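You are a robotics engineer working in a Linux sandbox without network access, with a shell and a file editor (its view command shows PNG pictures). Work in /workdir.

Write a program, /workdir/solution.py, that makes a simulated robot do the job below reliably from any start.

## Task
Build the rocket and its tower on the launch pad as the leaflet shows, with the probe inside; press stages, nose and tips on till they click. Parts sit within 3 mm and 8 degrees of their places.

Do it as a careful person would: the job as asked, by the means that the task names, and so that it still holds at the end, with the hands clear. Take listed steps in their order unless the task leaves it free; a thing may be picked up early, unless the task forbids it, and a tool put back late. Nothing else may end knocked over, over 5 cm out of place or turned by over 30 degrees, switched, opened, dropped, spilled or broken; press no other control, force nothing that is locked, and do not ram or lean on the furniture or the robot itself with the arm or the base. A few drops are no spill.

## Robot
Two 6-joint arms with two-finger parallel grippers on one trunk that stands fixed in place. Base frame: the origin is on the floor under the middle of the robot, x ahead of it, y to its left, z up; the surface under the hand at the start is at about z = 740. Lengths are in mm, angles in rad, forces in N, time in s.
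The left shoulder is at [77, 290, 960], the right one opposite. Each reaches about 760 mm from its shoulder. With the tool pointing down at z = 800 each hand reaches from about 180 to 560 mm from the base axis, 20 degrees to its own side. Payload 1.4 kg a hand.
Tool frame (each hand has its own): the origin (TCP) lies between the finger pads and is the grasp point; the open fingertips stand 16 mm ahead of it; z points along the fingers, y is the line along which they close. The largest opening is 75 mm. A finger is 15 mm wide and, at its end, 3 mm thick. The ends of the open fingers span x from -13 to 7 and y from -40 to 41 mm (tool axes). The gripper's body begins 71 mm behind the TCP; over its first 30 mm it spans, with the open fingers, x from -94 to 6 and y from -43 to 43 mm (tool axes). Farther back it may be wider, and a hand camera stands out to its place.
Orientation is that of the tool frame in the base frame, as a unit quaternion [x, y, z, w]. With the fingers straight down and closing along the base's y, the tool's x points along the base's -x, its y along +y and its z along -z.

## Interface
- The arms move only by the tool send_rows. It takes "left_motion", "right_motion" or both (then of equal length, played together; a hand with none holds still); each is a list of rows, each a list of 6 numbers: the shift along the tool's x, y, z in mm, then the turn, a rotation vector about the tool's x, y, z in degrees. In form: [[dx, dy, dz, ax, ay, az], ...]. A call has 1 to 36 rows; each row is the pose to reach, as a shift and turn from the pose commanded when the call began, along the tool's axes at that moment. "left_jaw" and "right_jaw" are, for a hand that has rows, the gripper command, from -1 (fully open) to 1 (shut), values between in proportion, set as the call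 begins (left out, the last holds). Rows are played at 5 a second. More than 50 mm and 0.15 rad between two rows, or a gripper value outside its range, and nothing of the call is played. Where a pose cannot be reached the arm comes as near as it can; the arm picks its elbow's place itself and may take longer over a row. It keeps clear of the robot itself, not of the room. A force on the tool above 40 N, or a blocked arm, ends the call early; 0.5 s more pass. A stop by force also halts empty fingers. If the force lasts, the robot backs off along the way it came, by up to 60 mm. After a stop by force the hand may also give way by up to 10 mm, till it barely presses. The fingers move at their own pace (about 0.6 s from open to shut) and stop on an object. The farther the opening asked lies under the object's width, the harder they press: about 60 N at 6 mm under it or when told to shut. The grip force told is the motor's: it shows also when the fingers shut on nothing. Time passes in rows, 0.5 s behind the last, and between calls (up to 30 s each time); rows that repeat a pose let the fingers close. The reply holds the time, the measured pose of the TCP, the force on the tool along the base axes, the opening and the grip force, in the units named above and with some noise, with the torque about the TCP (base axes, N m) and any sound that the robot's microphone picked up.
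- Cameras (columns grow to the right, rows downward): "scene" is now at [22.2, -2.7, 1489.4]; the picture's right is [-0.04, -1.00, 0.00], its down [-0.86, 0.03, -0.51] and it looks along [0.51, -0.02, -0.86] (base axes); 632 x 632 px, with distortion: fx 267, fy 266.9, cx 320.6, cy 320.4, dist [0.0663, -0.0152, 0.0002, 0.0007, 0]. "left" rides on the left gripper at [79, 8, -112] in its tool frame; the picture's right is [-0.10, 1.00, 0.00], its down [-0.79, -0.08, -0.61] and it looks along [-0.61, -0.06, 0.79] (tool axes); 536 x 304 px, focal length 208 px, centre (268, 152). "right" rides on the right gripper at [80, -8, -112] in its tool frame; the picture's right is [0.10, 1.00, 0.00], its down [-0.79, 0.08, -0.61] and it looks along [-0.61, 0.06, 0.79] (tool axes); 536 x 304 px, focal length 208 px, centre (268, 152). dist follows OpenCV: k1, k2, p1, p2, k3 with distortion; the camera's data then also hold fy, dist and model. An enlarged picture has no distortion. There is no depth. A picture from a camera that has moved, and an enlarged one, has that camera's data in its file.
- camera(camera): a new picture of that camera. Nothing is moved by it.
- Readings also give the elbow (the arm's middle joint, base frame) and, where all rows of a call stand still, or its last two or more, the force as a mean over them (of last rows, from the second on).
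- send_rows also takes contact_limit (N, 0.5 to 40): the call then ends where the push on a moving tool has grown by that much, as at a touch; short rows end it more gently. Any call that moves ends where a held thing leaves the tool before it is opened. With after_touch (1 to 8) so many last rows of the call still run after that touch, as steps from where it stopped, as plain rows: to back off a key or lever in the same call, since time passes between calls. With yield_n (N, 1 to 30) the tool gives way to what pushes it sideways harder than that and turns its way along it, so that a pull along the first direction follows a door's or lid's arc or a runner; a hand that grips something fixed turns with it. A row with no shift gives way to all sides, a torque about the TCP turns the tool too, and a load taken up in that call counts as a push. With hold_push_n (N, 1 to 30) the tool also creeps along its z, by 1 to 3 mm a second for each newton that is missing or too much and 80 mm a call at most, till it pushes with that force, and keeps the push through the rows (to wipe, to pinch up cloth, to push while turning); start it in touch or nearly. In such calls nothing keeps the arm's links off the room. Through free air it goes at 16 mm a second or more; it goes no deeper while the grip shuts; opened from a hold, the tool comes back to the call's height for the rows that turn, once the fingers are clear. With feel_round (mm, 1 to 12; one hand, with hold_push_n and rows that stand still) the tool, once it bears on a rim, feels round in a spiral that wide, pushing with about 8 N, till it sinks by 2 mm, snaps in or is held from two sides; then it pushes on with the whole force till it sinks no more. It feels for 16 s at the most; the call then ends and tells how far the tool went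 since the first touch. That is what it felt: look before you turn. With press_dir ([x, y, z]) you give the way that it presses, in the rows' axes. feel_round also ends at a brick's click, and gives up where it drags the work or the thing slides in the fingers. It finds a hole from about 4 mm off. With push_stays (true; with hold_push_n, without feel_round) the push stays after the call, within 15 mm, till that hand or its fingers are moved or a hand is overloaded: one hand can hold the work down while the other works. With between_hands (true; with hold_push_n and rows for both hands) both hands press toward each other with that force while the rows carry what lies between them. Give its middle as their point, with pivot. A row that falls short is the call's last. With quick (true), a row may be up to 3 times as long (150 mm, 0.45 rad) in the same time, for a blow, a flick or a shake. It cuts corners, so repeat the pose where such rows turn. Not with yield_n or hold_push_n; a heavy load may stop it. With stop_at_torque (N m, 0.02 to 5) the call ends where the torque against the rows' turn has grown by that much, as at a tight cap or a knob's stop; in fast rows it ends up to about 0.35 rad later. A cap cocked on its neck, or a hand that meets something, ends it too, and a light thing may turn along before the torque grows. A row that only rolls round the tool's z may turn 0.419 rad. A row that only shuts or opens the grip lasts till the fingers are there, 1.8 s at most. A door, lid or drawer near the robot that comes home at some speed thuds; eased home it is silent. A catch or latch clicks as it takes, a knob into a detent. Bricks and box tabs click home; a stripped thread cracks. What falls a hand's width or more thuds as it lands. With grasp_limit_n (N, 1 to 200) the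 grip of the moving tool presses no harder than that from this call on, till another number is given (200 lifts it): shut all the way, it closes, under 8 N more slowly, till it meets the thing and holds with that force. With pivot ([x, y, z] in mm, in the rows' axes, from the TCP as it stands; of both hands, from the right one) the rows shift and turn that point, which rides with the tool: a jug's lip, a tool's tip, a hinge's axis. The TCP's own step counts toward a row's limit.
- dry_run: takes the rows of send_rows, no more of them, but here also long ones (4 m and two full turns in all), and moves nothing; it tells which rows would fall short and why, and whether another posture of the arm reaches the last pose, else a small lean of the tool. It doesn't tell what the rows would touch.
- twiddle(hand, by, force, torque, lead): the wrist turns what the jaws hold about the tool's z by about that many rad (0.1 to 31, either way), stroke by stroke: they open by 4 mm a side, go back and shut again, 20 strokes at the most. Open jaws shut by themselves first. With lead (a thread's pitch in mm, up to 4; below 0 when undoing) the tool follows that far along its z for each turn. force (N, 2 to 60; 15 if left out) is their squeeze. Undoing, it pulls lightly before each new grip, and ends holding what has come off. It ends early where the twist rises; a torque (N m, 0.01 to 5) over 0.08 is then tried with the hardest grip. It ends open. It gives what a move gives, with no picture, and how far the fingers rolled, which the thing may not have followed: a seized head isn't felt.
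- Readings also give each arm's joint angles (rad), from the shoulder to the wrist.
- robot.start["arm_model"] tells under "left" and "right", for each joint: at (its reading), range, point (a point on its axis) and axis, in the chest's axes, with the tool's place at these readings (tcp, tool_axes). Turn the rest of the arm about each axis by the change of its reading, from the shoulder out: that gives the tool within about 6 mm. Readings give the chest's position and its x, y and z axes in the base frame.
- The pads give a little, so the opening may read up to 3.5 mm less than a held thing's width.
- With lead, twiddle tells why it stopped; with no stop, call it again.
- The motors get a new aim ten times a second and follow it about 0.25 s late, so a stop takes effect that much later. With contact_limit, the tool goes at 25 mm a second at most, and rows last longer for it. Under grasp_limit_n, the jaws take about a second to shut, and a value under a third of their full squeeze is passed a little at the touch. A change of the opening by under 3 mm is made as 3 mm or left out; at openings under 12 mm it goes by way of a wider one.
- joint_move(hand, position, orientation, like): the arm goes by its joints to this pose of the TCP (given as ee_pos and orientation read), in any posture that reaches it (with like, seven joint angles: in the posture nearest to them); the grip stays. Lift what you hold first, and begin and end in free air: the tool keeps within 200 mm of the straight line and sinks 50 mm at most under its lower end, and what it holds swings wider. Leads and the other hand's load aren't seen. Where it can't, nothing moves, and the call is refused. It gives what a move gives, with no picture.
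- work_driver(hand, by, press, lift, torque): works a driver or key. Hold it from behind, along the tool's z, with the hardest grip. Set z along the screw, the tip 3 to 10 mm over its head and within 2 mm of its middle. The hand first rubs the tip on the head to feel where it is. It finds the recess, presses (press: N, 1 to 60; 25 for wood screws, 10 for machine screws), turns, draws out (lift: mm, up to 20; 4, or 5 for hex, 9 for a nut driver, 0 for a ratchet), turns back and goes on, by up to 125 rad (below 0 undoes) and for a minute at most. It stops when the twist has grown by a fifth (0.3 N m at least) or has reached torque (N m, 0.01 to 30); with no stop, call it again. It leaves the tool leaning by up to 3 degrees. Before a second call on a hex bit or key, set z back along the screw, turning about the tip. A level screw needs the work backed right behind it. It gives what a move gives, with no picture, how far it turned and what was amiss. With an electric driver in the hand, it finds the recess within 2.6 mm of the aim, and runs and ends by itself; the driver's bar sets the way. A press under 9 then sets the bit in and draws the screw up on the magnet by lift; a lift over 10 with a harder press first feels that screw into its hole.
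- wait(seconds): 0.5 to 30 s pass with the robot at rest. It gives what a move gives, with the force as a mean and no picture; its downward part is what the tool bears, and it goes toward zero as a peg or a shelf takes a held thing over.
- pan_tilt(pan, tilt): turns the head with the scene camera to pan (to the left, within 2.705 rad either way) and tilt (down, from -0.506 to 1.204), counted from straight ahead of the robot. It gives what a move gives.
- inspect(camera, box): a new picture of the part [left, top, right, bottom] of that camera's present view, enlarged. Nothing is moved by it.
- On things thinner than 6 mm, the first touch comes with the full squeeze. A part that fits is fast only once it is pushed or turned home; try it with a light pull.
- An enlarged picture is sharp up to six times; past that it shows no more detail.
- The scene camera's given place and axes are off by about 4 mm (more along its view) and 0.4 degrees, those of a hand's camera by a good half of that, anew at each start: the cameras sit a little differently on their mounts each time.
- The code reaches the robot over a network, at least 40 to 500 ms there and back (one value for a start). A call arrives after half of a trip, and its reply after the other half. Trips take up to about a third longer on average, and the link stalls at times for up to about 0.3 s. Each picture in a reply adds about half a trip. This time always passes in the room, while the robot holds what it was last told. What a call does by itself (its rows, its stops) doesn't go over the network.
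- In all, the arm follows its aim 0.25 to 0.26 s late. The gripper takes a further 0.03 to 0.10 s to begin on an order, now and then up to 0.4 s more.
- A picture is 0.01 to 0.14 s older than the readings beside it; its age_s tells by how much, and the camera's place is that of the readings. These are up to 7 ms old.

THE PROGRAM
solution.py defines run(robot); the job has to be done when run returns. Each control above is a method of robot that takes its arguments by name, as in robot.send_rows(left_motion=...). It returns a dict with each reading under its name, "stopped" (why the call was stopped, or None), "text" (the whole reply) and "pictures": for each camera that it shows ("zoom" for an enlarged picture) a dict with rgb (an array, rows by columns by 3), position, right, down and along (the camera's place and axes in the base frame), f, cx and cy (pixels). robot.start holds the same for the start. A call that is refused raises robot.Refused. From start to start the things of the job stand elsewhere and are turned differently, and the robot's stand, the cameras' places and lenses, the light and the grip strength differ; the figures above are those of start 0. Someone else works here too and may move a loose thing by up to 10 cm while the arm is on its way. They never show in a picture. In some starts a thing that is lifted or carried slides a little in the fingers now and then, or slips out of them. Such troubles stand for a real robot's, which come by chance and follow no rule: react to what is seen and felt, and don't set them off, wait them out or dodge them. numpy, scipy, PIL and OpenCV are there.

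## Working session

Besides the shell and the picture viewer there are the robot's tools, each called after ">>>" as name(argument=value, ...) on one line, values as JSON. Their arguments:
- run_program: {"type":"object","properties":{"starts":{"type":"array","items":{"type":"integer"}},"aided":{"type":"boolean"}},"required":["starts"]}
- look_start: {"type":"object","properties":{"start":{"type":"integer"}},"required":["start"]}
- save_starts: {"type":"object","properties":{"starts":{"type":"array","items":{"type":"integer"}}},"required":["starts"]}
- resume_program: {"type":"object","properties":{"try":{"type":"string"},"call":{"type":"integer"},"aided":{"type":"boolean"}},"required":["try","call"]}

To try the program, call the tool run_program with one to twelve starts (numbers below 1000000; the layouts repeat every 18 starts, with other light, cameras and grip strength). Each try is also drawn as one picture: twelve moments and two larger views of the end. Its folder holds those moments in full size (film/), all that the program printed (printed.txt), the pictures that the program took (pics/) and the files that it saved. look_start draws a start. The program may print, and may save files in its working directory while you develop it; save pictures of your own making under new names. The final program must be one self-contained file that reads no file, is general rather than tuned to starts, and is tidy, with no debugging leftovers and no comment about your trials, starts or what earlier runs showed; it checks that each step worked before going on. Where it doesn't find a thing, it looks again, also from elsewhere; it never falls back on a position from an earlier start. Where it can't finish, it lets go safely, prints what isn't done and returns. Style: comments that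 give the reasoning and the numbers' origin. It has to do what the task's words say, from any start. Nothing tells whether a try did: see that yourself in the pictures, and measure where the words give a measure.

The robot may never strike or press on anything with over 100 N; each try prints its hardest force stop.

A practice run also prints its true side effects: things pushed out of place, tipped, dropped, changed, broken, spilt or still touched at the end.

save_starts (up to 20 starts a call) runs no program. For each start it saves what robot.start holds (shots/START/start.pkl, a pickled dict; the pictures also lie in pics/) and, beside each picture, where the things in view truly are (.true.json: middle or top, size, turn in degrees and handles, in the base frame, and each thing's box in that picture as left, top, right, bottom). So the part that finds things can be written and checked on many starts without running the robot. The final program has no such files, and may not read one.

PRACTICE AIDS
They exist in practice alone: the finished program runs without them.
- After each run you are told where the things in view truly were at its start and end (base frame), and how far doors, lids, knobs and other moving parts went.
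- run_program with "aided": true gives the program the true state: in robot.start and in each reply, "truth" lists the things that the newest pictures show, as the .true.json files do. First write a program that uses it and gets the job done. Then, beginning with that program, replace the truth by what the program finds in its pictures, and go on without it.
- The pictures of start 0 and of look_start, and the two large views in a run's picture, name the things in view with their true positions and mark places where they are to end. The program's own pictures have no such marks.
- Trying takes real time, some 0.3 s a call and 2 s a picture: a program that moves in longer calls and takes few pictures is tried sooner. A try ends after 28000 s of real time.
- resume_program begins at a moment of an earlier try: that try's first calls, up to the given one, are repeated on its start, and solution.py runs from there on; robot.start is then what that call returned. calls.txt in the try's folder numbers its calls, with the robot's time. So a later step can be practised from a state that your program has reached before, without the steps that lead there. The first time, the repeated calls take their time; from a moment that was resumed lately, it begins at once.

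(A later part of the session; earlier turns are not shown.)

```bash
cd /workdir && cat src/p6_arm.py src/p7_plan.py
```

```text
# ---------------------------------------------------------------------------
# An arm: where its tool truly is, and how to bring it somewhere against the joints' friction
# ---------------------------------------------------------------------------

STIFFNESS = np.array([80, 80, 80, 20, 10, 10.0])            # N m/rad: torque told over the joint's lag
FRICTION = np.array([0.55, 0.5, 1.0, 0.75, 0.72, 0.68]) * DEG   # lead that keeps an unloaded joint moving
FRICTION_PER_LOAD = np.array([0, 0.09, 0, 0.4, 0, 0]) * DEG     # more of it for each N m
STEP_SCATTER = np.array([0.12, 0.25, 0.3, 0.18, 0.1, 0.11]) * DEG   # a joint sticks and slips by this much
GIVE = np.array([0, 0.04, 0.03, 0.45, 0.5, 0]) * DEG        # the link behind a motor sags so much a N m
PLAY = np.array([0.16, 0.04, 0.01, 0.02, 0.06, 0.06]) * DEG     # and trails it by so much when driven
DRIFT = np.array([0.1, 0.06, 0.06, 0.12, 0.1, 0.1]) * DEG   # what these leave unexplained
JOINT_SETS = np.array(list(itertools.product((0.0, 1.0), repeat=6)))


def friction(q):
    return FRICTION + FRICTION_PER_LOAD * np.abs(gravity_torques(q))


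class Setback(Exception):
    """Something is not as expected: the table has to be looked at again before the next try."""


class Arm:
    """In the filter it has four errors a joint: zero, give, play and a drift that fades with travel."""

    def __init__(self, robot, belief, name):
        self.robot, self.belief, self.name = robot, belief, name
        self.side = 1 if name == 'left' else -1
        self.base = shift(60, 300 * self.side, 960)
        self.shoulder = Frame(belief, None, self.base, spread((0.3, 0.7, 0.1), 3.5))
        self.errors = np.array([np.zeros(6), GIVE, PLAY, np.zeros(6)])
        self.slot = belief.enrol(self, 24)
        belief.reset(self.slot, np.diag(np.r_[np.array([1.2, 1.2, 1.2, 2.5, 2.5, 2.5]) * DEG, 0.6 * GIVE,
                                              0.5 * PLAY, DRIFT] ** 2))
        self.stickiness = np.ones((2, 6))       # a factor on the friction, learnt for each way of turning
        self.in_step = True                     # is `aim` the pose that the robot has been commanded?
        self.q = self.aim = None
        self.held = self.sound = None       # the body in the hand, and whether the hold is fit to seat it
        self.clicks = 0
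        self.take_readings(robot.start)
        self.view = Picture(robot.start['pictures'][name])
        self.mount = inverse(self.base @ forward(self.q)) @ self.view.given
        self.mount_samples = 1
        self.camera = Frame(belief, self, self.mount, spread(0.3, 2.0))
        self.park = np.array([1.2 * self.side, -0.15, 0.1, -0.15, 0, 0])

    # -- where it is --

    def correct(self, step):
        self.errors += step.reshape(4, 6)

    def error_terms(self, q, lead):
        return np.array([np.ones(6), gravity_torques(q), -np.clip(lead / (0.25 * DEG), -1, 1), np.ones(6)])

    def true_joints(self):
        return self.q + (self.errors * self.error_terms(self.q, self.aim - self.q)).sum(0)

    def world(self):
        return self.shoulder.world() @ forward(self.true_joints())

    def world_screws(self):
        return adjoint(self.shoulder.world()) @ screws(self.true_joints())

    def jacobian(self):
        J = self.shoulder.jacobian()
        J[:, self.slot] = np.tile(self.world_screws(), 4) * self.error_terms(self.q, self.aim - self.q).ravel()
        return J

    def joints_for(self, T):
        """The readings at which the tool truly has the poses T; NaN where it cannot."""
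        q = backward(inverse(self.shoulder.world()) @ T)
        if q.ndim == 1 and np.isfinite(q).all():
            return q - (self.errors * self.error_terms(q, 0 * q)).sum(0)
        return q - self.errors[0]

    def calibration(self, q):
        """The true tool in the frame of the tool as it is read at the joints q."""
        return (inverse(self.base @ forward(q)) @ self.shoulder.world()
                @ forward(q + (self.errors * self.error_terms(q, 0 * q)).sum(0)))

    def set_joints(self, q, read_pose):
        """The pose that is read is finer than the joints' three decimals, and refines them."""
        T = self.base @ forward(q)
        J = adjoint(inverse(T) @ self.base) @ screws(q) / spread(0.05, 0.1)[:, None]
        miss = twist_of(inverse(T) @ read_pose) / spread(0.05, 0.1)
        q = q + np.linalg.solve(J.T @ J + np.eye(6) / (0.05 * DEG) ** 2, J.T @ miss)
        if self.q is None:
            self.aim = q
        else:
            # The first joint crosses its play within half a degree; the rest changes with the posture.
            moved = np.abs(q - self.q)
            keep = np.exp(-moved.max() / (25 * DEG) - moved / (np.array([1, 6, 6, 3, 3, 3]) * DEG))
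            drift = slice(self.slot.stop - 6, self.slot.stop)
            self.errors[3] *= keep
            self.belief.P[drift] *= keep[:, None]
            self.belief.P[:, drift] *= keep
            self.belief.P[drift, drift] += np.diag((1 - keep ** 2) * DRIFT ** 2)
        self.q = q

    def take_readings(self, reply):
        a = reply[self.name + '_joint angles']
        q = np.array([-self.side * a[0], a[1], a[3] - np.pi / 2, a[4] - np.pi / 2,
                      self.side * (a[5] - np.pi / 2), self.side * a[6]])
        self.set_joints(q, pose(Rotation.from_quat(reply[self.name + '_orientation']).as_matrix(),
                                reply[self.name + '_ee_pos']))
        self.opening = reply[self.name + '_gripper_width']
        self.listen(reply)

    def listen(self, reply):
        self.clicks += any(line.startswith('heard') and ('snap' in line or 'click' in line)
                           for line in reply['text'].splitlines())
        DEV.reply(self, reply)  # dev

    def loosen(self, angle):
        """Under a push the links give by more than is reckoned with."""
        drift = slice(self.slot.stop - 6, self.slot.stop)
        self.belief.P[drift, drift] += angle ** 2 * np.eye(6)

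    def picture(self, box=None):
        """A picture from the hand. Its pose is the freshest reading of the arm."""
        reply = self.robot.inspect(camera=self.name, box=box) if box else self.robot.camera(camera=self.name)
        picture = Picture(reply['pictures']['zoom' if box else self.name])
        self.listen(reply)
        self.mount_samples += 1
        seen = inverse(self.base @ forward(self.q) @ self.mount) @ picture.given
        self.mount = self.mount @ small_pose(twist_of(seen) / self.mount_samples)
        self.set_joints(self.q, picture.given @ inverse(self.mount))
        return picture

    def own_shapes(self, tool):
        """What the hand's camera sees of the hand."""
        return [(shape, tool @ shift(0, side * self.opening / 2, 0))
                for shape, side in zip(FINGER_SHAPES, (1, -1))] + [(PALM_SHAPE, tool)]

    # -- moving it --

    def send(self, aims, **options):
        """Plays joint aims as rows, with more rows put in where a step is too long for one. False if it was stopped."""
        path, last = [], self.aim
        for aim in np.clip(aims, Q_MIN - [0, 0, 0.06, 0, 0, 0], Q_MAX):
            step = twist_of(inverse(forward(last)) @ forward(aim))
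            n = int(max(np.linalg.norm(step[:3]) / 0.135, np.linalg.norm(step[3:]) / 45) / (3 if 'quick' in options else 1)) + 1
            path += [last + (aim - last) * (k + 1) / n for k in range(n)]
            last = aim
        for k in range(0, len(path), 36):
            rows = [twist_of(T) for T in inverse(forward(self.aim)) @ forward(path[k:k + 36])]
            DEV.extra = (self.name, self.q, self.aim, np.array(path[k:k + 36]))  # dev
            reply = self.robot.send_rows(**{self.name + '_motion': [[*map(float, r[3:]), *map(float, r[:3] / DEG)]
                                                                    for r in rows]}, **options)
            self.aim = path[k:k + 36][-1]
            self.take_readings(reply)
            if reply['stopped'] or 'out of reach' in reply['text']:
                self.resync()
                return False
        return True

    def resync(self):
        """After a stop or a row cut short the commanded pose is not known: joint_move sets it anew."""
        T = self.base @ forward(self.q)
        self.aim = self.q
        try:
            self.take_readings(self.robot.joint_move(hand=self.name, position=T[:3, 3].tolist(),
                                                     orientation=Rotation.from_matrix(T[:3, :3]).as_quat().tolist()))
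            self.in_step = True
        except self.robot.Refused:
            self.in_step = False

    def lead(self, q, way):
        """How far the aim has to run ahead of joints that turn this way (+1, -1 or 0)."""
        return way * friction(q) * np.where(way > 0, *self.stickiness)

    def follow(self, waypoints, step, free=True, **options):
        """Goes through joint waypoints at `step` mm a row (one number, or one a waypoint), speeding up and
        slowing down gently. Where the way is `free`, how short it falls corrects the leads."""
        points = np.vstack([self.q, waypoints])
        dense = np.vstack([np.linspace(a, b, 8, endpoint=False) for a, b in itertools.pairwise(points)] + [points[-1]])
        tools = forward(dense)
        strides = np.maximum(np.linalg.norm(np.diff(tools[:, :3, 3], axis=0), axis=1),
                             np.linalg.norm(np.diff(tools[:, :3, :3], axis=0), axis=(1, 2)) * 220) + 1e-9
        along = np.cumsum(strides) - strides / 2
        limits = np.repeat(np.broadcast_to(step, len(waypoints)), 8) ** 2.0
        limits[[0, -1]] = np.minimum(limits[[0, -1]], [0.4 * limits[0], 16])
        # From row to row the pace changes by 7 mm at most.
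        pace = np.sqrt((limits + 14 * np.abs(along - along[:, None])).min(1))
        rows = np.r_[0, np.cumsum(strides / pace)]
        times = np.linspace(0, rows[-1], int(rows[-1]) + 2)[1:]
        path = np.array([np.interp(times, rows, joint) for joint in dense.T]).T
        aims, way, reached = [], np.zeros(6), self.q
        for q, ahead in zip(path, np.vstack([path[1:], path[-1:]])):
            starts = np.abs(ahead - reached) > 0.06 * DEG
            way = np.where(starts, np.sign(ahead - reached), way)
            reached = np.where(starts, q, reached)
            aims.append(q + self.lead(q, way))
        start, goal = self.q, points[-1]
        # At rest the joints are left unloaded, but for the first one: it stays on one side of its play.
        rest = np.zeros(6)
        rest[0] = 0.25 * DEG * (way[0] or np.sign(self.aim[0] - self.q[0]))
        if not self.send(aims + [aims[-1], goal + rest], **options):
            raise Setback(f'the {self.name} arm was stopped on its way')
        if not self.in_step or np.linalg.norm(twist_of(inverse(forward(goal)) @ forward(self.q)) / spread(6, 30)) > 1:
            self.resync()
            raise Setback(f'the {self.name} arm did not get where it was sent')
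        if free:
            self.learn(way * (np.abs(goal - start) > 0.06 * DEG), start, goal)

    def learn(self, way, start, goal):
        """A joint that fell short needs more lead; one that did not even start, at least 0.2 degrees more."""
        short = np.clip((goal - self.q) * way, -0.5 * DEG, 0.6 * DEG)
        stuck = np.abs(self.q - start) < np.minimum(0.3 * np.abs(goal - start), 0.15 * DEG)
        more = 0.4 * np.where(stuck, np.maximum(short, 0.5 * DEG), short) / friction(goal)
        self.stickiness = np.clip(self.stickiness + more * [way > 0, way < 0], 0.4, 2.5)

    def joints_above(self, T, height):
        """The joints for the highest pose, up to `height` mm over T, that the arm reaches."""
        for h in np.arange(height, -3, -3):
            q = self.joints_for(shift(0, 0, h) @ T)
            if np.isfinite(q).all() and (q > Q_MIN).all() and (q < Q_MAX).all():
                return q
        raise Setback(f'the {self.name} arm does not reach')

    def line_to(self, T, step=15.0, free=True):
        """Moves the tool straight to a pose, or as far toward it as the arm reaches."""
        start = self.world()
        twist = twist_of(inverse(start) @ T)
        n = int(np.linalg.norm(twist[3:]) / 8) + 1
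        path = np.array([self.joints_for(start @ small_pose(twist * (k + 1) / n)) for k in range(n)])
        path = path[np.isfinite(path).all(1)]
        if len(path):
            self.follow(path, step, free)

    def miss(self, T, point):
        """The turn and the shift of a point of the tool (base axes) that would bring it to T,
        and what each joint does toward them."""
        now = self.world()
        place = apply(now, point)
        turn = Rotation.from_matrix(T[:3, :3] @ now[:3, :3].T).as_rotvec()
        return np.r_[turn, apply(T, point) - place], adjoint(shift(*-place)) @ self.world_screws()

    def nudge(self, miss, J, weigh):
        """One small correction; True if none is needed. `weigh` takes a miss to multiples of what
        is allowed. Each joint that moves adds its scatter, so the best set of joints is sought."""
        miss, J = weigh @ miss, weigh @ J
        if miss @ miss < 1:
            return True
        lever = (J * J).sum(0)
        sets = J * JOINT_SETS[:, None]
        steps = np.linalg.solve(sets.transpose(0, 2, 1) @ sets + np.diag(1e-4 * lever + 0.05 / DEG ** 2),
                                (miss @ sets)[..., None])[..., 0]
        cost = ((miss - steps @ J.T) ** 2).sum(1) + 0.5 * JOINT_SETS @ (lever * STEP_SCATTER ** 2)
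        step = steps[1 + cost[1:].argmin()]
        self.follow([self.q + np.where(step == 0, 0, np.sign(step) * np.maximum(np.abs(step), 0.1 * DEG))], 15.0)
        return False

    def jaw(self, opening):
        """The option of send_rows that sets an opening (mm; 0 squeezes)."""
        return {self.name + '_jaw': float(np.clip(1 - 2 * opening / FULL_OPENING, -1, 1))}

    def grip(self, opening):
        self.send([self.aim], **self.jaw(opening))

    def push(self, q, force, point, jab=False):
        """Aims so far beyond the joints q that their springs put a pure force (N, base axes) on a point of
        the tool. It comes and goes in small steps, since the joints do not all follow equally fast."""
        J = adjoint(shift(*-apply(self.world(), point))) @ self.world_screws()
        aim = q + J[3:].T @ force / 1000 / STIFFNESS
        if jab:
            return self.send([aim] * 3, quick=True)
        rows = int(np.linalg.norm(J[3:] @ (aim - self.aim)) / 7) + 2
        return self.send([*np.linspace(self.aim, aim, rows + 1)[1:], aim])


# ---------------------------------------------------------------------------
# Planning: which hand, which grip, and where to put a part down if one grip cannot do it all.
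# Everything stands on the table, so a hand that is clear at a pose is clear straight above it too.
# ---------------------------------------------------------------------------

FINGER_GAP = 5.0        # mm of air on each side of a part that the open fingers need at the least
MOVE_COST = 6.0         # an extra put-down counts as much as a tight and stretched grip
# Safety margins (mm) grow from the fingertips, whose place is known best, toward the arm.
HAND_MARGINS = np.r_[np.tile(0.8 + 0.04 * (16 - FINGER_BALLS[:, 2]), 2), np.full(len(HAND_BALLS), 5.0)]
BALL_GROUPS = [HAND_MARGINS < 1.4, (HAND_MARGINS >= 1.4) & (HAND_MARGINS < 5), HAND_MARGINS >= 5]


# Columns round the robot's crossbar, mast and arm mounts that it keeps its hands out of, mapped with dry_run.
OWN_FRAME = np.array([(0, 0, 0, 166, 480, 0, 860), (0, 0, 0, 0, 0, 61, 1600)]
                     + [(65, y, 0, 0, 0, 65, 1005) for y in (-300, 300)], float)
FRAME_BALLS = np.r_[HAND_BALLS, [(0, y, z, 10) for y in (-20, 20) for z in (8, -40)]]


def frame_air(arm, q):
    """Air between the robot's frame and the hand as the robot reckons it, less the 10 mm that an aim runs ahead."""
    tools = arm.base @ forward(q)
    centres = FRAME_BALLS[:, :3] @ tools[:, :3, :3].transpose(0, 2, 1) + tools[:, None, :3, 3]
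    return (distances(centres, OWN_FRAME) - FRAME_BALLS[:, 3]).min(1) - 10


def clearances(centres, radii, room):
    """Air (n, m) round balls (n, m, 3): over the table and from the columns near them."""
    air = centres[..., 2] - TABLE_Z
    if len(centres):
        low, high = centres.min((0, 1)), centres.max((0, 1))
        reach = room[:, 3:6].sum(1)[:, None] + radii.max() + 30
        near = room[((room[:, :2] > low[:2] - reach) & (room[:, :2] < high[:2] + reach)).all(1)
                    & (room[:, 6] > (centres[..., 2] - radii).min() - 30)]
        for k in range(0, len(centres), 64):
            air[k:k + 64] = np.minimum(air[k:k + 64], distances(centres[k:k + 64], near))
    return air - radii


def posture_cost(q):
    """Rises toward the joints' ends, where a correction or a push has no room."""
    room = np.minimum(q - Q_MIN, Q_MAX - q) - [0.05, 0.05, 0.03, 0.08, 0.06, 0.08]
    cost = (np.exp(-np.maximum(room, 0) / [0.1, 0.1, 0.22, 0.12, 0.15, 0.1]) * [2, 2, 4, 3, 3, 2]).sum(-1)
    return np.where((room > 0).all(-1), cost + 0.4 * q[..., 4] ** 2, np.inf)


def hand_cost(tools, openings, room):
    centres, radii = hand_balls(tools, openings)
    air = clearances(centres, radii + HAND_MARGINS, room)
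    least = np.array([air[:, group].min(1) for group in BALL_GROUPS])
    return np.where((least > 0).all(0), (2.5 * np.exp(-np.maximum(least, 0) / [[2], [3], [8]])).sum(0), np.inf)


class Router:
    """Weighs the ways of handling one part. `grips` are tool poses in its frame; if a hand holds it,
    that hold is the last of them. `troubles` are the (arm, tool pose) at which something has gone wrong."""

    def __init__(self, arms, kind, troubles=(), held=None):
        self.arms, self.kind, self.troubles = arms, kind, troubles
        self.grips, self.widths, self.sound = kind.grips, kind.widths, kind.sound
        if held is not None:
            # A hold that is there already is not given up for a millimetre less air at its release.
            self.grips = np.r_[self.grips, [inverse(held.T)]]
            self.widths, self.sound = np.r_[self.widths, held.parent.opening - 2], np.r_[self.sound, held.parent.sound]

    def costs(self, T, room, rise):
        """For the part at T: the cost (arm, grip) of holding it there and up to `rise` mm higher,
        and which of its like turns gives that cost."""
        tools = T @ self.kind.alike[:, None] @ self.grips
        lean = np.arctan2(-tools[..., 2, 0], -tools[..., 2, 2])
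        level = np.abs(tools[..., 2, 1])
        # The hand's camera sees a part and what is under it best at a lean of about 25 degrees.
        base = ((lean - 25 * DEG) / (35 * DEG)) ** 2 + 8 * level + 3 * ~self.sound
        possible = (level < 0.7) & (lean > -55 * DEG) & (lean < 101 * DEG)
        openings = np.broadcast_to(self.widths, base.shape)[possible] + 2 * FINGER_GAP
        tools = tools[possible]
        costs = np.full((len(self.arms),) + base.shape, np.inf)
        for cost, arm in zip(costs, self.arms):
            q = arm.joints_for(tools)
            with np.errstate(invalid='ignore'):
                c = base[possible] + np.maximum(posture_cost(q),
                                                0.7 * posture_cost(arm.joints_for(shift(0, 0, rise) @ tools)))
            for trouble in (T for other, T in self.troubles if other is arm):
                c += 4 * np.exp(-(((tools - trouble)[:, :3] / [0.35, 0.35, 0.35, 30]) ** 2).sum((1, 2)))
            ok = np.isfinite(c)
            if ok.any():
                c[ok] += hand_cost(tools[ok], openings[ok], room)
                ok = np.isfinite(c)
            if ok.any():
                air = np.minimum(clearances(*link_balls(arm.base, q[ok]), room).min(1) - 12, frame_air(arm, q[ok]))
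                c[ok] += np.where(air > 0, 2 * np.exp(-np.maximum(air, 0) / 8), np.inf)
            cost[possible] = c
        return costs.min(1), costs.argmin(1)

    def station(self, T, room, rise=None, shorts=(0.0,)):
        rise = rise or 0.5 * self.kind.height + 25
        found = [self.costs(shift(0, 0, short) @ T, room, rise - short) for short in shorts]
        costs = np.array([cost + short / 8 for (cost, _), short in zip(found, shorts)])
        best = costs.argmin(0)
        return Station(T, costs.min(0), np.choose(best, [turn for _, turn in found]), np.array(shorts)[best], False)

    def seat(self, T, room):
        station = self.station(T, room, self.kind.depth + 10, (0, 6, 12, 18) if self.kind is FIN else (0,))
        return station._replace(cost=np.where(self.sound, station.cost, np.inf), seat=True)

    def hand(self, arm):
        cost = np.full((len(self.arms), len(self.grips)), np.inf)
        cost[self.arms.index(arm), -1] = 0
        return Station(None, cost, None, None, False)

    def between(self, spots, room, lying):
        """Stations at the freest of the spots, at all turns; with the part lying too, if it does so now."""
        air = np.minimum(distances(spots, room), 120)
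        merit = air - 0.2 * np.abs(spots[:, 0] - 430) - 0.1 * np.abs(spots[:, 1])
        merit[air < self.kind.shape.radius * 0.5 + 25] = -np.inf
        stations = []
        for _ in range(8):
            if np.isfinite(merit.max()):
                spot = spots[merit.argmax()]
                merit[np.linalg.norm(spots - spot, axis=1) < 100] = -np.inf
                for rest in [np.eye(4)] + lying:
                    stations += [self.station(on_table(*spot[:2], yaw * DEG) @ rest, room)
                                 for yaw in range(0, 360 // len(self.kind.alike) if rest[2, 2] > 0.99 else 360, 15)]
        return [station for station in stations if np.isfinite(station.cost.min())]


# A pose at which a part may be taken or left. For each arm and grip it has a cost, the like turn of the
# part that this needs, and how far short of the pose it is let go where the fingers cannot follow (a fin).
Station = collections.namedtuple('Station', 'T cost turn short seat')


def best_move(start, end):
    cost = start.cost + end.cost
    return cost.min(), np.unravel_index(cost.argmin(), cost.shape)


def best_detour(start, end, stations):
    """The cost of the cheapest way by one or two of the stations, and the first of them."""
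    if not stations:
        return np.inf, None
    costs = np.array([s.cost.ravel() for s in stations])
    onward = (costs + end.cost.ravel()).min(1)
    onward = np.minimum(onward, [((costs + c).min(1) + onward).min() + MOVE_COST for c in costs])
    total = (costs + start.cost.ravel()).min(1) + MOVE_COST + onward
    return total.min(), stations[total.argmin()]


def climb(arm, q):
    """Joints on a way up from q in steps of 20 mm: straight up, and toward the shoulder where the arm is too short."""
    T = forward(q)
    inward, back, way = -unit(T[:2, 3]), 0, [q]
    for up in range(20, 260, 20):
        while not (higher := backward(shift(*inward * back, up) @ T))[2] > Q_MIN[2] + up / 1000 and back < 300:
            back += 5
        if np.isfinite(higher).all():
            way.append(np.clip(higher, Q_MIN, Q_MAX))
    return np.array(way)


def travel_path(arm, goal, room, load):
    """A way from where the arm is up, across and down to the joints `goal`, and the pace (mm a row)
    that the air along it allows. `load` are balls in the tool frame."""
    widened = room + [0, 0, 0, 0, 0, 80, 0]     # a thing may have been moved since it was last seen

    def survey(q):
        """The air at each of some joints, and a cost for it. A fast tool strays by centimetres."""
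        tools = arm.shoulder.world() @ forward(q + arm.errors[0])
        carried = load[:, :3] @ tools[:, :3, :3].transpose(0, 2, 1) + tools[:, None, :3, 3], load[:, 3]
        centres, radii = zip(hand_balls(tools, arm.opening), link_balls(arm.base, q), carried)
        centres, radii = np.concatenate(centres, 1), np.concatenate(radii)
        air = np.minimum(clearances(centres, radii, room).min(1), frame_air(arm, q) + 10)
        unsafe = clearances(centres[:, ::4], radii[::4], widened).min(1) < 10
        return air, np.maximum(35 - air, 0) ** 2 / 15 + 200 * (air < 3) + 4 * unsafe

    def across(a, b):
        return np.linspace(a, b, int(np.abs(b - a) @ [500, 500, 400, 250, 180, 130] / 25) + 3)[1:-1]

    def effort(a, b):
        return np.abs(b - a) @ [30, 30, 30, 12, 9, 6]

    def climbing(way):
        """Going straight up or down is safe however little air there is."""
        places = forward(way)[:, :2, 3]
        return np.cumsum(2 + np.clip(np.linalg.norm(places - places[0], axis=1) / 10, 0.05, 1) * survey(way)[1])

    ups, downs = climb(arm, arm.q), climb(arm, goal)
    leave, arrive = climbing(ups), climbing(downs)
    best = np.inf, None
    for bound, i, j in sorted((leave[i] + arrive[j] + effort(a, b), i, j)
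                              for i, a in enumerate(ups) for j, b in enumerate(downs) if i % 2 == j % 2 == 0):
        if bound < best[0]:
            middle = np.vstack([ups[i], across(ups[i], downs[j]), downs[j]])
            total = bound + survey(middle)[1].sum()
            if total < best[0]:
                best = total, np.vstack([ups[1:i], middle, downs[:j][::-1]])
    DEV.log('    travel', len(best[1]), survey(best[1])[0].round()[::2].astype(int))  # dev
    return best[1], np.clip(0.8 * survey(best[1])[0], 8, 45)
```

```bash
cd /workdir && cat src/p8_find.py src/p8b_scene.py
```

```text
# ---------------------------------------------------------------------------
# Finding things: enlarged pictures from the head are joined into one plan of the table
# ---------------------------------------------------------------------------

# All that the arms can reach (mm), and behind it what stands up from there; a pixel is 1 mm.
PLAN_X, PLAN_Y = (160, 870), (-700, 700)
ON_TABLE = spread((0.02, 0.02, 4), (3, 3, 0.1))


def table_plan(tiles, camera):
    """From pictures taken at the pose `camera`, the one that it would take if it looked straight down."""
    eye = camera[:3, 3]
    size = int(np.ptp(PLAN_Y)), int(np.ptp(PLAN_X))
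    plan = Picture(dict(rgb=np.zeros((size[1], size[0], 3)), f=eye[2] - TABLE_Z, position=eye,
                        cx=PLAN_Y[1] - eye[1], cy=PLAN_X[1] - eye[0],
                        right=(0, -1, 0), down=(-1, 0, 0), along=(0, 0, -1)))
    plan.turn, plan.faintest = inverse(camera) @ plan.given, 0.2
    total = 1e-6
    for tile in tiles:
        H = plan.lens() @ plan.turn[:3, :3].T @ np.linalg.inv(tile.lens())
        inset = np.minimum.outer(*(np.minimum(np.arange(n), np.arange(n)[::-1]) for n in tile.size[::-1]))
        weight = cv2.warpPerspective(inset.astype(np.float32) ** 2, H, size)[..., None]
        plan.rgb += weight * cv2.warpPerspective(cv2.GaussianBlur(tile.rgb, (0, 0), 0.6), H, size)
        total += weight
    plan.rgb /= total
    # The table's wood fills most of the plan, and so tells the colour of the light.
    warm = plan.rgb[..., 0] > 1.3 * plan.rgb[..., 2] + 20
    plan.rgb *= TOPS[WOOD] / np.median(plan.rgb[warm], axis=0)
    return plan


def likeness(rgb, colour):
    """How well each pixel passes for a colour in some light, from 0 to 1."""
    dark = 0.7 * WALLS[colour]
    span = 1.25 * TOPS[colour] - dark
    expected = dark + np.clip((rgb - dark) @ span / (span @ span), 0, 1)[..., None] * span
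    off = np.linalg.norm(rgb - expected, axis=-1) / (0.1 * np.linalg.norm(expected, axis=-1) + 8)
    return 1 / (1 + off ** 4)


def liking(T):
    """From above, a lying cone can look like a standing one; most parts stand."""
    return 1.0 if T[2, 2] > 0.99 else 0.75


class Survey:
    """A plan in which things are sought by their colours, proved by their edges, and struck out."""

    def __init__(self, plan, rng):
        self.plan, self.camera, self.rng = plan, plan.given, rng
        self.eye = self.camera[:3, 3]
        rgb = cv2.GaussianBlur(plan.rgb, (0, 0), 0.8)
        # Of the parts, only the yellow lattice of the tower has no one colour.
        self.like = np.array([likeness(rgb, colour or YELLOW) for colour in range(len(TOPS))])
        self.unexplained = np.ones(rgb.shape[:2], np.float32)
        self.things = []
        self.notes = []  # dev
        wood = cv2.morphologyEx((self.like[WOOD] > 0.5).astype(np.uint8), cv2.MORPH_OPEN, np.ones((9, 9)))
        outline = max(cv2.findContours(wood, cv2.RETR_EXTERNAL, cv2.CHAIN_APPROX_SIMPLE)[0], key=cv2.contourArea)
        self.table = cv2.fillConvexPoly(np.zeros_like(wood), cv2.convexHull(outline), 1)
        # Where parts may stand: among the wood, with the notches closed that they make in its outline.
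        wood = cv2.morphologyEx(cv2.fillPoly(np.zeros_like(wood), [outline], 1), cv2.MORPH_CLOSE, np.ones((75, 75)))
        self.ground = cv2.dilate(wood, np.ones((21, 21)))

    def pixels(self, points):
        return self.plan.pixels(apply(inverse(self.camera), points))

    def points(self, pixels, z=TABLE_Z):
        rays = self.plan.rays(np.reshape(pixels, (-1, 2))) @ self.camera[:3, :3].T
        return self.eye + rays * (z - self.eye[2]) / rays[:, 2:]

    def draw(self, shape, T, step=None):
        """Pixels on a thing and just round it (as wood), their heights, colours and area each."""
        corners = self.pixels(apply(T, shape.corners))
        step = step or np.sqrt(np.prod(np.ptp(corners, axis=0))) / 15
        grid = np.meshgrid(*(np.arange(a - 2 * step, b + 2 * step, step)
                             for a, b in zip(corners.min(0).round(), corners.max(0))))
        pixels = np.stack(grid, -1).reshape(-1, 2)
        rays = self.plan.rays(pixels) @ self.camera[:3, :3].T
        depth, which, colour, _ = cast([(shape, T)], self.eye, rays)
        near = cv2.dilate((which == 0).reshape(grid[0].shape).astype(np.uint8), np.ones((3, 3))).ravel() > 0
        return pixels[near], (self.eye[2] + depth * rays[:, 2])[near], colour[near], step ** 2

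    def strike_out(self, shape, T):
        self.things.append((shape, T))
        pixels, _, colour, _ = self.draw(shape, T, 1)
        keep = self.plan.inside(pixels) & (colour != WOOD)
        u, v = pixels[keep].astype(int).T
        explained = np.zeros_like(self.unexplained)
        explained[v, u] = np.minimum(2 * self.like[colour[keep], v, u], 1)
        self.unexplained *= 1 - cv2.dilate(explained, np.ones((4, 4)))

    def worth(self, shape, T, shifts):
        """For each shift of a thing: the area (mm2) that it explains, less twice what gainsays it."""
        pixels, z, colour, area = self.draw(shape, T)
        scale = self.plan.f / (self.eye[2] - z)
        moved = pixels + (shifts @ self.camera[:2, :2])[:, None] * scale[:, None]
        u, v = np.moveaxis(np.clip(moved + 0.5, 0, self.plan.size - 1).astype(int), -1, 0)
        like, wood = self.like[colour, v, u], self.like[WOOD, v, u]
        gain = np.where(colour == WOOD, like - 0.8, np.where(colour == UNKNOWN, like, like - (1 - like) * (0.5 + wood)))
        return (gain * self.unexplained[v, u]).sum(1) * area, (colour != WOOD).sum() * area

    def guesses(self, kind):
        """(worth for its area, pose) for each way that a kind may rest in each cell that has its colour."""
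        found = []
        for rest in kind.rests:
            period = 360 // len(kind.alike) if rest[2, 2] > 0.99 else 360
            rest = shift(*-apply(rest, kind.shape.centre)[:2], 0) @ rest
            colours = self.draw(kind.shape, on_table(450, 0) @ rest)[2]
            main = np.bincount(colours[colours != WOOD]).argmax()
            coloured = (self.like[main] > np.maximum(self.like[WOOD], 0.5)) * self.unexplained
            v, u = np.nonzero(cv2.blur(coloured, (15, 15))[::4, ::4] > 0.18)
            places = self.points(4 * np.c_[u, v], apply(rest, kind.shape.centre)[2] + TABLE_Z)[:, :2]
            u, v = np.clip(self.pixels(np.c_[places, np.full(len(places), TABLE_Z)]), 0, self.plan.size - 1).astype(int).T
            places = places[self.ground[v, u] > 0]
            cells = (places // 70) @ [100, 1]
            for cell in np.unique(cells):
                middle = places[cells == cell].mean(0)
                shifts = places[cells == cell] - middle
                for yaw in np.arange(0, period, 15) * DEG:
                    worth, area = self.worth(kind.shape, on_table(*middle, yaw) @ rest, shifts)
                    if worth.max() > 0.05 * area:
                        found.append((worth.max() / area * liking(rest), on_table(*middle + shifts[worth.argmax()], yaw) @ rest))
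        return found

    def prove(self, kind, T, sigma=ON_TABLE):
        """Fits a guess to the edges. Gives its pose and its merit: its worth, scaled down by the edges not met."""
        pivot = shift(*apply(T, kind.shape.centre))
        fit = Fit(self.plan, self.camera, [(kind.shape, T)] + self.things, [0], pivot, np.diag(sigma ** 2), self.rng)
        T = fit.poses()[0]
        worth, area = self.worth(kind.shape, T, np.zeros((1, 2)))
        self.last = worth[0] / area, fit.share  # dev
        return worth[0] * fit.share ** 2 * liking(T) * (fit.share > 0.35 and worth[0] > 0.15 * area), T

    def candidates(self, kind, count):
        """(merit, pose) at the likeliest few places, for the best of the guesses at each."""
        guesses = sorted(self.guesses(kind), key=lambda guess: -guess[0])
        found = []
        while guesses and len(found) < count + 4:
            centres = np.array([apply(T, kind.shape.centre) for _, T in guesses])
            here = np.linalg.norm(centres - centres[0], axis=1) < 25
            tries = [T for (worth, T), near in zip(guesses, here) if near and worth > 0.7 * guesses[0][0]]
            tries = [T for T in tries if T[2, 2] > 0.99][:5] + [T for T in tries if T[2, 2] <= 0.99][:3]
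            found.append(max((self.prove(kind, T) for T in tries), key=lambda option: option[0]))
            guesses = [guess for guess, near in zip(guesses, here) if not near]
        return found

    def find(self, wanted):
        """Finds things of the kinds in the list `wanted`. Gives a list of (kind, pose)."""
        wanted, found = list(wanted), []
        for kinds in ({PAD}, set(wanted), set(wanted)):
            options = [(merit, kind, T) for kind in dict.fromkeys(wanted) if kind in kinds
                       for merit, T in self.candidates(kind, wanted.count(kind)) if merit > 0]
            while options:
                options.sort(key=lambda option: option[0])
                merit, kind, T = options.pop()
                # What was struck out meanwhile may have taken its colours, or hidden its edges.
                fresh, T = self.prove(kind, T, 0.3 * ON_TABLE) if kind in wanted else (0, T)
                if fresh > 0.7 * merit:
                    self.notes.append(self.last)  # dev
                    self.strike_out(kind.shape, T)
                    wanted.remove(kind)
                    found.append((kind, T))
                elif fresh > 0:
                    options.append((fresh, kind, T))
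        return found

    def clutter(self):
        """Columns for whatever else is on the table, from the near edges of its outline. They rise in steps
        at 15 degrees from upright: the leaflet leans back by about 25, and parts may stand close before it."""
        foreign = (self.like[WOOD] < 0.3).astype(np.uint8) & cv2.erode(self.table, np.ones((15, 15)))
        for shape, T in self.things:
            outline = cv2.convexHull(self.pixels(apply(T, shape.corners)).round().astype(np.int32))
            cv2.polylines(cv2.fillConvexPoly(foreign, outline, 0), [outline], True, 0, 9)
        foreign[PLAN_X[1] - 260:] = 0       # the robot's own frame shows there
        foreign = cv2.morphologyEx(foreign, cv2.MORPH_OPEN, np.ones((11, 11)))
        columns = []
        for outline in cv2.findContours(foreign, cv2.RETR_EXTERNAL, cv2.CHAIN_APPROX_SIMPLE)[0]:
            corners = self.points(cv2.approxPolyDP(cv2.convexHull(outline), 2, True))[:, :2]
            size = np.ptp(corners, axis=0).max()
            for a, b in zip(corners, np.roll(corners, 1, 0)):
                middle, inward = (a + b) / 2, unit(b - a)[::-1] * [1, -1]
                inward *= np.sign(inward @ (corners.mean(0) - middle))
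                if inward @ unit(middle - self.eye[:2]) > 0.2:
                    columns += [(*middle + (back + 10) * inward, np.arctan2(*(b - a)[::-1]), np.linalg.norm(b - a) / 2,
                                 10, 0, TABLE_Z + top)
                                for back, top in ((0, 45), (12, 110), (30, 200), (55, 350)) if top < 2.5 * size]
        return np.array(columns).reshape(-1, 7)

    def spots(self):
        """A grid of places well inside the table, where a part may be put down."""
        inner = cv2.erode(self.table, np.ones((81, 81)), borderValue=0)
        v, u = np.nonzero(inner[::20, ::20])
        return self.points(20 * np.c_[u, v])


# ---------------------------------------------------------------------------
# The scene: all bodies, the cameras that measure them, and the arms' ways between them
# ---------------------------------------------------------------------------

SHAPE_ERROR = spread(0.15, 0.1)             # how well the shapes above match the real parts
UNPLACED = spread((0, 0, 20), (30, 30, 0))  # all that is known is that it rests on the table
SLID = spread((2, 8, 2), (4, 0.5, 4))       # how a part may slide between the pads, along the tool's axes
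JOLTED = spread(2.0, (1.0, 1.0, 3.0))       # and how it may have moved in its seat
IN_RACK = spread((1.0, 0.3, 1.0), (1.5, 0.4, 0.2))


class Scene:
    def __init__(self, robot):
        self.robot, self.belief, self.rng = robot, Belief(), np.random.default_rng(0)
        self.arms = [Arm(robot, self.belief, name) for name in ('left', 'right')]
        self.head = None
        self.pad, rack = Body(self.belief, PAD), Body(self.belief, RACK)
        self.stock = ([self.pad, rack] + [Body(self.belief, FIN, rack, slot, IN_RACK) for slot in RACK_SLOTS]
                      + [Body(self.belief, kind) for kind, _, _ in STEPS if kind is not FIN])
        self.clutter, self.spots = np.zeros((0, 7)), None

    def bodies(self):
        """Those whose places are known."""
        return [body for body in self.stock if not any(b.lost for b in body.line())]

    def room(self, without=None):
        return np.vstack([b.kind.room(b.world()) for b in self.bodies() if b is not without] + [self.clutter])

    def outline(self, body):
        return apply(body.world(), body.kind.shape.corners)

    # -- measuring --

    def things(self, arm):
        return [(b.kind.shape, b.world()) for b in self.bodies()] + (arm.own_shapes(arm.world()) if arm else [])

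    def fit(self, body, picture, camera, looser=0):
        """Fits one body in a picture from the frame `camera`. Also gives what that measures in the filter."""
        pivot = body.world()
        A = adjoint(inverse(pivot)) @ (body.jacobian() - camera.jacobian())
        return Fit(picture, camera.world() @ picture.turn, self.things(camera.parent), [self.bodies().index(body)],
                   pivot, A @ self.belief.P @ A.T + looser, self.rng), A

    def measure(self, body, picture, camera, wary=False):
        """True if the body's edges are met about where they are expected. It also tries whether
        a held one has slid in the fingers and, if `wary`, whether any other has shifted a little."""
        fit, A = self.fit(body, picture, camera)
        held = isinstance(body.parent, Arm)
        if (wary or held) and fit.count and fit.share < 0.85:
            sigma, axes = ((SLID, inverse(body.T) @ shift(*PINCH)) if held else
                           (JOLTED, np.eye(4)) if body.parent else (2 * ON_TABLE, inverse(body.world()) @ self.middle(body)))
            B = adjoint(axes) * sigma
            wider, _ = self.fit(body, picture, camera, B @ B.T)
            if wider.share > max(fit.share + 0.15, 0.58):
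                DEV.log('    slid', body.kind.name, fit.share, wider.share, wider.twist / spread(1, 1))  # dev
                body.loosen(sigma, axes)
                fit = wider
        body.last = (fit.count, fit.share, fit.surprise if fit.count else 0)  # dev
        if fit.share > 0.45 and fit.surprise < 5:
            self.belief.update(A, *fit.measurement(SHAPE_ERROR))
            body.doubts = 0
            return True
        body.doubts += fit.count > 30 and fit.share < 0.3
        return False

    def orient(self, picture, arm, bodies, floor):
        """Fits some bodies as a whole: that tells the camera's error more surely than any one of them.
        `floor` allows for the errors of their own poses. True if enough of them was met."""
        camera = arm.camera.world()
        A = adjoint(inverse(camera)) @ (self.pad.jacobian() - arm.camera.jacobian())
        fit = Fit(picture, camera, self.things(arm), [self.bodies().index(body) for body in bodies], camera,
                  A @ self.belief.P @ A.T, self.rng)
        DEV.log('      pic orient', fit.count, fit.share, fit.twist / spread(1, 1))  # dev
        if fit.share > 0.3:
            self.belief.update(A, *fit.measurement(floor))
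        return fit.share > 0.3

    def observe(self, picture, camera, bodies=None, focus=None):
        """Measures some bodies or all, one in the hand last. Gives those that were met."""
        bodies = sorted(bodies or self.bodies(), key=lambda body: isinstance(body.parent, Arm))
        seen = [body for body in bodies if self.measure(body, picture, camera, body is focus)]
        DEV.observed(self, picture, camera, bodies)  # dev
        return seen

    def picture(self, arm, points):
        """A picture from the hand, enlarged on some points by up to four times."""
        view = arm.view
        pixels = np.clip(view.pixels(apply(inverse(arm.camera.world()), points)), 0, view.size)
        middle = (pixels.min(0) + pixels.max(0)) / 2
        half = view.size * np.clip(((np.ptp(pixels, axis=0) + 24) / view.size).max(), 0.25, 1) / 2
        middle = np.clip(middle, half, view.size - half)
        return arm.picture([int(round(v)) for v in (*(middle - half), *(middle + half))])

    def look_round(self, arm):
        picture = arm.picture()
        self.orient(picture, arm, [body for body in self.bodies() if body is not arm.held], spread(0.2, 1.0))
        return self.observe(picture, arm.camera)

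    def look_at(self, arm, body):
        """True if an enlarged picture from the hand shows the body."""
        return body in self.observe(self.picture(arm, self.outline(body)), arm.camera, body.line()[::-1], body)

    def viewpoints(self, body):
        """Free poses of the hands over a body, as (arm, joints), those that show most of its edges first."""
        centre, room, found = self.middle(body)[:3, 3], self.room(), []
        index = self.bodies().index(body)
        for arm, heading, lean, ahead, up in itertools.product(self.arms, (-50, -15, 15, 50), (0, 20, 40),
                                                               (-40, 20, 70), (70, 140)):
            toward = np.arctan2(*(centre - arm.base[:3, 3])[1::-1]) + heading * DEG
            T = shift(*centre) @ rot(2, toward) @ shift(ahead, 0, up) @ rot(1, -lean * DEG) @ TOOL_DOWN
            q = arm.joints_for(T)
            if (np.isfinite(posture_cost(q)) and frame_air(arm, q[None]) > 10
                    and clearances(*hand_balls(T[None], FULL_OPENING), room).min() > 20):
                edges = Edges(arm.view, T @ arm.camera.T, self.things(None) + arm.own_shapes(T), [index], 0)
                found.append((arm.view.inside(edges.pixel, 15).sum() / (100 + up), arm, q))
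        return [(arm, q) for merit, arm, q in sorted(found, key=lambda option: -option[0]) if merit > 0.08]

    def look_for(self, body):
        """True if a body shows from one of the three best viewpoints that are well apart."""
        views = self.viewpoints(body)
        for _ in range(3):
            if views:
                arm, q = views[0]
                self.travel(arm, q)
                self.look_round(arm)
                if self.look_at(arm, body):
                    return True
                views = [view for view in views if view[0] is not arm or np.abs(view[1] - q).max() > 0.5]
        return False

    def calibrate(self, arm):
        """The hand's camera is degrees off at first: three views of the table show by how much."""
        pad = self.pad.world()[:3, 3]
        toward = np.arctan2(*(pad - arm.base[:3, 3])[1::-1])
        for heading, lean in ((0, 25), (35, 15), (-35, 30)):
            T = (shift(min(pad[0], 510), pad[1], TABLE_Z + 215) @ rot(2, toward + heading * DEG) @ shift(-120, 0, 0)
                 @ rot(1, -lean * DEG) @ TOOL_DOWN)
            q = arm.joints_for(T)
            if np.isfinite(q).all():
                self.travel(arm, np.clip(q, Q_MIN, Q_MAX))
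                picture = arm.picture()
                if self.orient(picture, arm, self.bodies(), spread(0.3, 2.0)):
                    self.observe(picture, arm.camera)

    # -- finding --

    def as_kind(self, body):
        """A body with all that stands on it."""
        things = [(b.kind.shape, inverse(body.world()) @ b.world()) for b in self.stock if body in b.line()]
        return body.kind if len(things) == 1 else Assembly(things)

    def relocate(self, plan, camera, wanted):
        """Seeks some bodies anywhere in a plan. Those that it does not show stay as they were."""
        survey = Survey(plan, self.rng)
        wanted = [body for body in wanted if not any(b in wanted for b in body.line()[1:])]
        for body in self.bodies():
            if not any(b in wanted for b in body.line()):
                survey.strike_out(body.kind.shape, body.world())
        kinds = [self.as_kind(body) for body in wanted]
        found = survey.find(kinds)
        placed = []
        while found:
            # Like bodies go to the nearest of the places found.
            _, i, j = min((np.linalg.norm((body.world() - T)[:3, 3]), i, j) for i, body in enumerate(wanted)
                          for j, (kind, T) in enumerate(found) if kinds[i] is kind and body not in placed)
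            body, T = wanted[i], found.pop(j)[1]
            DEV.log('  found', body.kind.name, T[:3, 3], round(T[2, 2], 2), 'was', body.world()[:3, 3] if not body.lost else '-')  # dev
            self.rest(body, T, 0.6 * ON_TABLE)
            body.lost, body.built, body.doubts = False, body is self.pad, 0
            placed.append(body)
        for body in placed:
            # It was found relative to the camera, and so shares the camera's error.
            self.unsettle(body, UNPLACED)
            A = adjoint(inverse(self.middle(body)))[2:5] @ (body.jacobian() - camera.jacobian())
            self.belief.update(A, np.diag((0.4 * ON_TABLE[2:5]) ** -2), np.zeros(3))
            self.measure(body, plan, camera)
        return survey

    def rest(self, body, T, sigma):
        """Puts a body on the table. One that lies may do so at a somewhat other slope than its kind's."""
        if T[2, 2] < 0.99:
            sigma = np.maximum(sigma, spread((2.5, 2.5, 0), (0, 0, 0.7)))
        body.put(None, T, np.zeros(6))
        self.unsettle(body, sigma)

    def unsettle(self, body, sigma):
        """Allows that a body has moved; `sigma` holds along the base's axes, about the body's middle."""
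        body.loosen(sigma, inverse(body.world()) @ self.middle(body))

    def middle(self, body):
        return shift(*apply(body.world(), body.kind.shape.centre))

    def unsure(self):
        return [body for body in self.stock
                if body.lost or (body.doubts > 1 and not body.built and not isinstance(body.parent, Arm))]

    def survey(self):
        """Takes the whole table in from the head, with the arms out of the way."""
        for arm in self.arms:
            self.park(arm)
        if self.head is None:
            self.robot.pan_tilt(pan=0.0, tilt=0.95)
            self.view = Picture(self.robot.camera(camera='scene')['pictures']['scene'])
            self.head = Frame(self.belief, None, self.view.given, spread(0.4, 4.0))
        view, side = self.view, 0.5 * self.view.f
        corners = view.pixels(apply(inverse(view.given), [(x, y, TABLE_Z) for x in PLAN_X for y in PLAN_Y]))
        low, high = np.clip(corners.min(0), 0, view.size), np.clip(corners.max(0), 0, view.size) - side
        lefts, tops = (np.linspace(a, b, int((b - a) / (0.95 * side)) + 2) for a, b in zip(low, high))
        tiles = [Picture(self.robot.inspect(camera='scene', box=[int(v) for v in (u, v, u + side, v + side)])
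                         ['pictures']['zoom']) for v in tops for u in lefts]
        plan = table_plan(tiles, self.head.world())
        DEV.plan(plan, tiles)  # dev
        loose = [body for body in self.bodies() if not body.built and not isinstance(body.parent, Arm)]
        for body in loose:
            if not self.measure(body, plan, self.head):
                body.doubts = 2
        survey = self.relocate(plan, self.head, self.unsure())
        if self.spots is None:
            self.clutter, self.spots = survey.clutter(), survey.spots()
        DEV.observed(self, plan, self.head, self.bodies())  # dev

    def glance(self, arm):
        """Seeks what is in doubt in one picture from the hand."""
        picture = arm.picture()
        self.observe(picture, arm.camera)
        if self.unsure():
            self.relocate(table_plan([picture], arm.camera.world()), arm.camera, self.unsure())

    def search(self):
        """The head does not see behind the rocket or close under itself: the hands look there."""
        for x, y, lean in ((270, 130, -20), (400, 130, 15), (400, 350, 10), (480, 150, 35)):
            for arm in self.arms:
                if any(body.lost for body in self.stock):
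                    T = shift(x, y * arm.side, TABLE_Z + 230) @ rot(2, -20 * DEG * arm.side) @ rot(1, -lean * DEG)
                    self.travel(arm, arm.joints_above(shift(0, 0, -60) @ T @ TOOL_DOWN, 60))
                    self.glance(arm)

    # -- moving --

    def load(self, arm):
        """Balls in the tool frame that cover what the hand holds."""
        if arm.held is None:
            return np.zeros((0, 4))
        corners = arm.held.kind.shape.corners
        corners = corners[::len(corners) // 60 + 1]
        return np.c_[apply(arm.held.T, corners), np.full(len(corners), 2.0)]

    def park(self, arm):
        if np.abs(arm.q - arm.park).max() > 0.1:
            arm.follow(*travel_path(arm, arm.park, self.room(arm.held), self.load(arm)))

    def travel(self, arm, q, **options):
        for other in self.arms:
            if other is not arm:
                self.park(other)
        arm.follow(*travel_path(arm, q, self.room(arm.held), self.load(arm)), **options)
```

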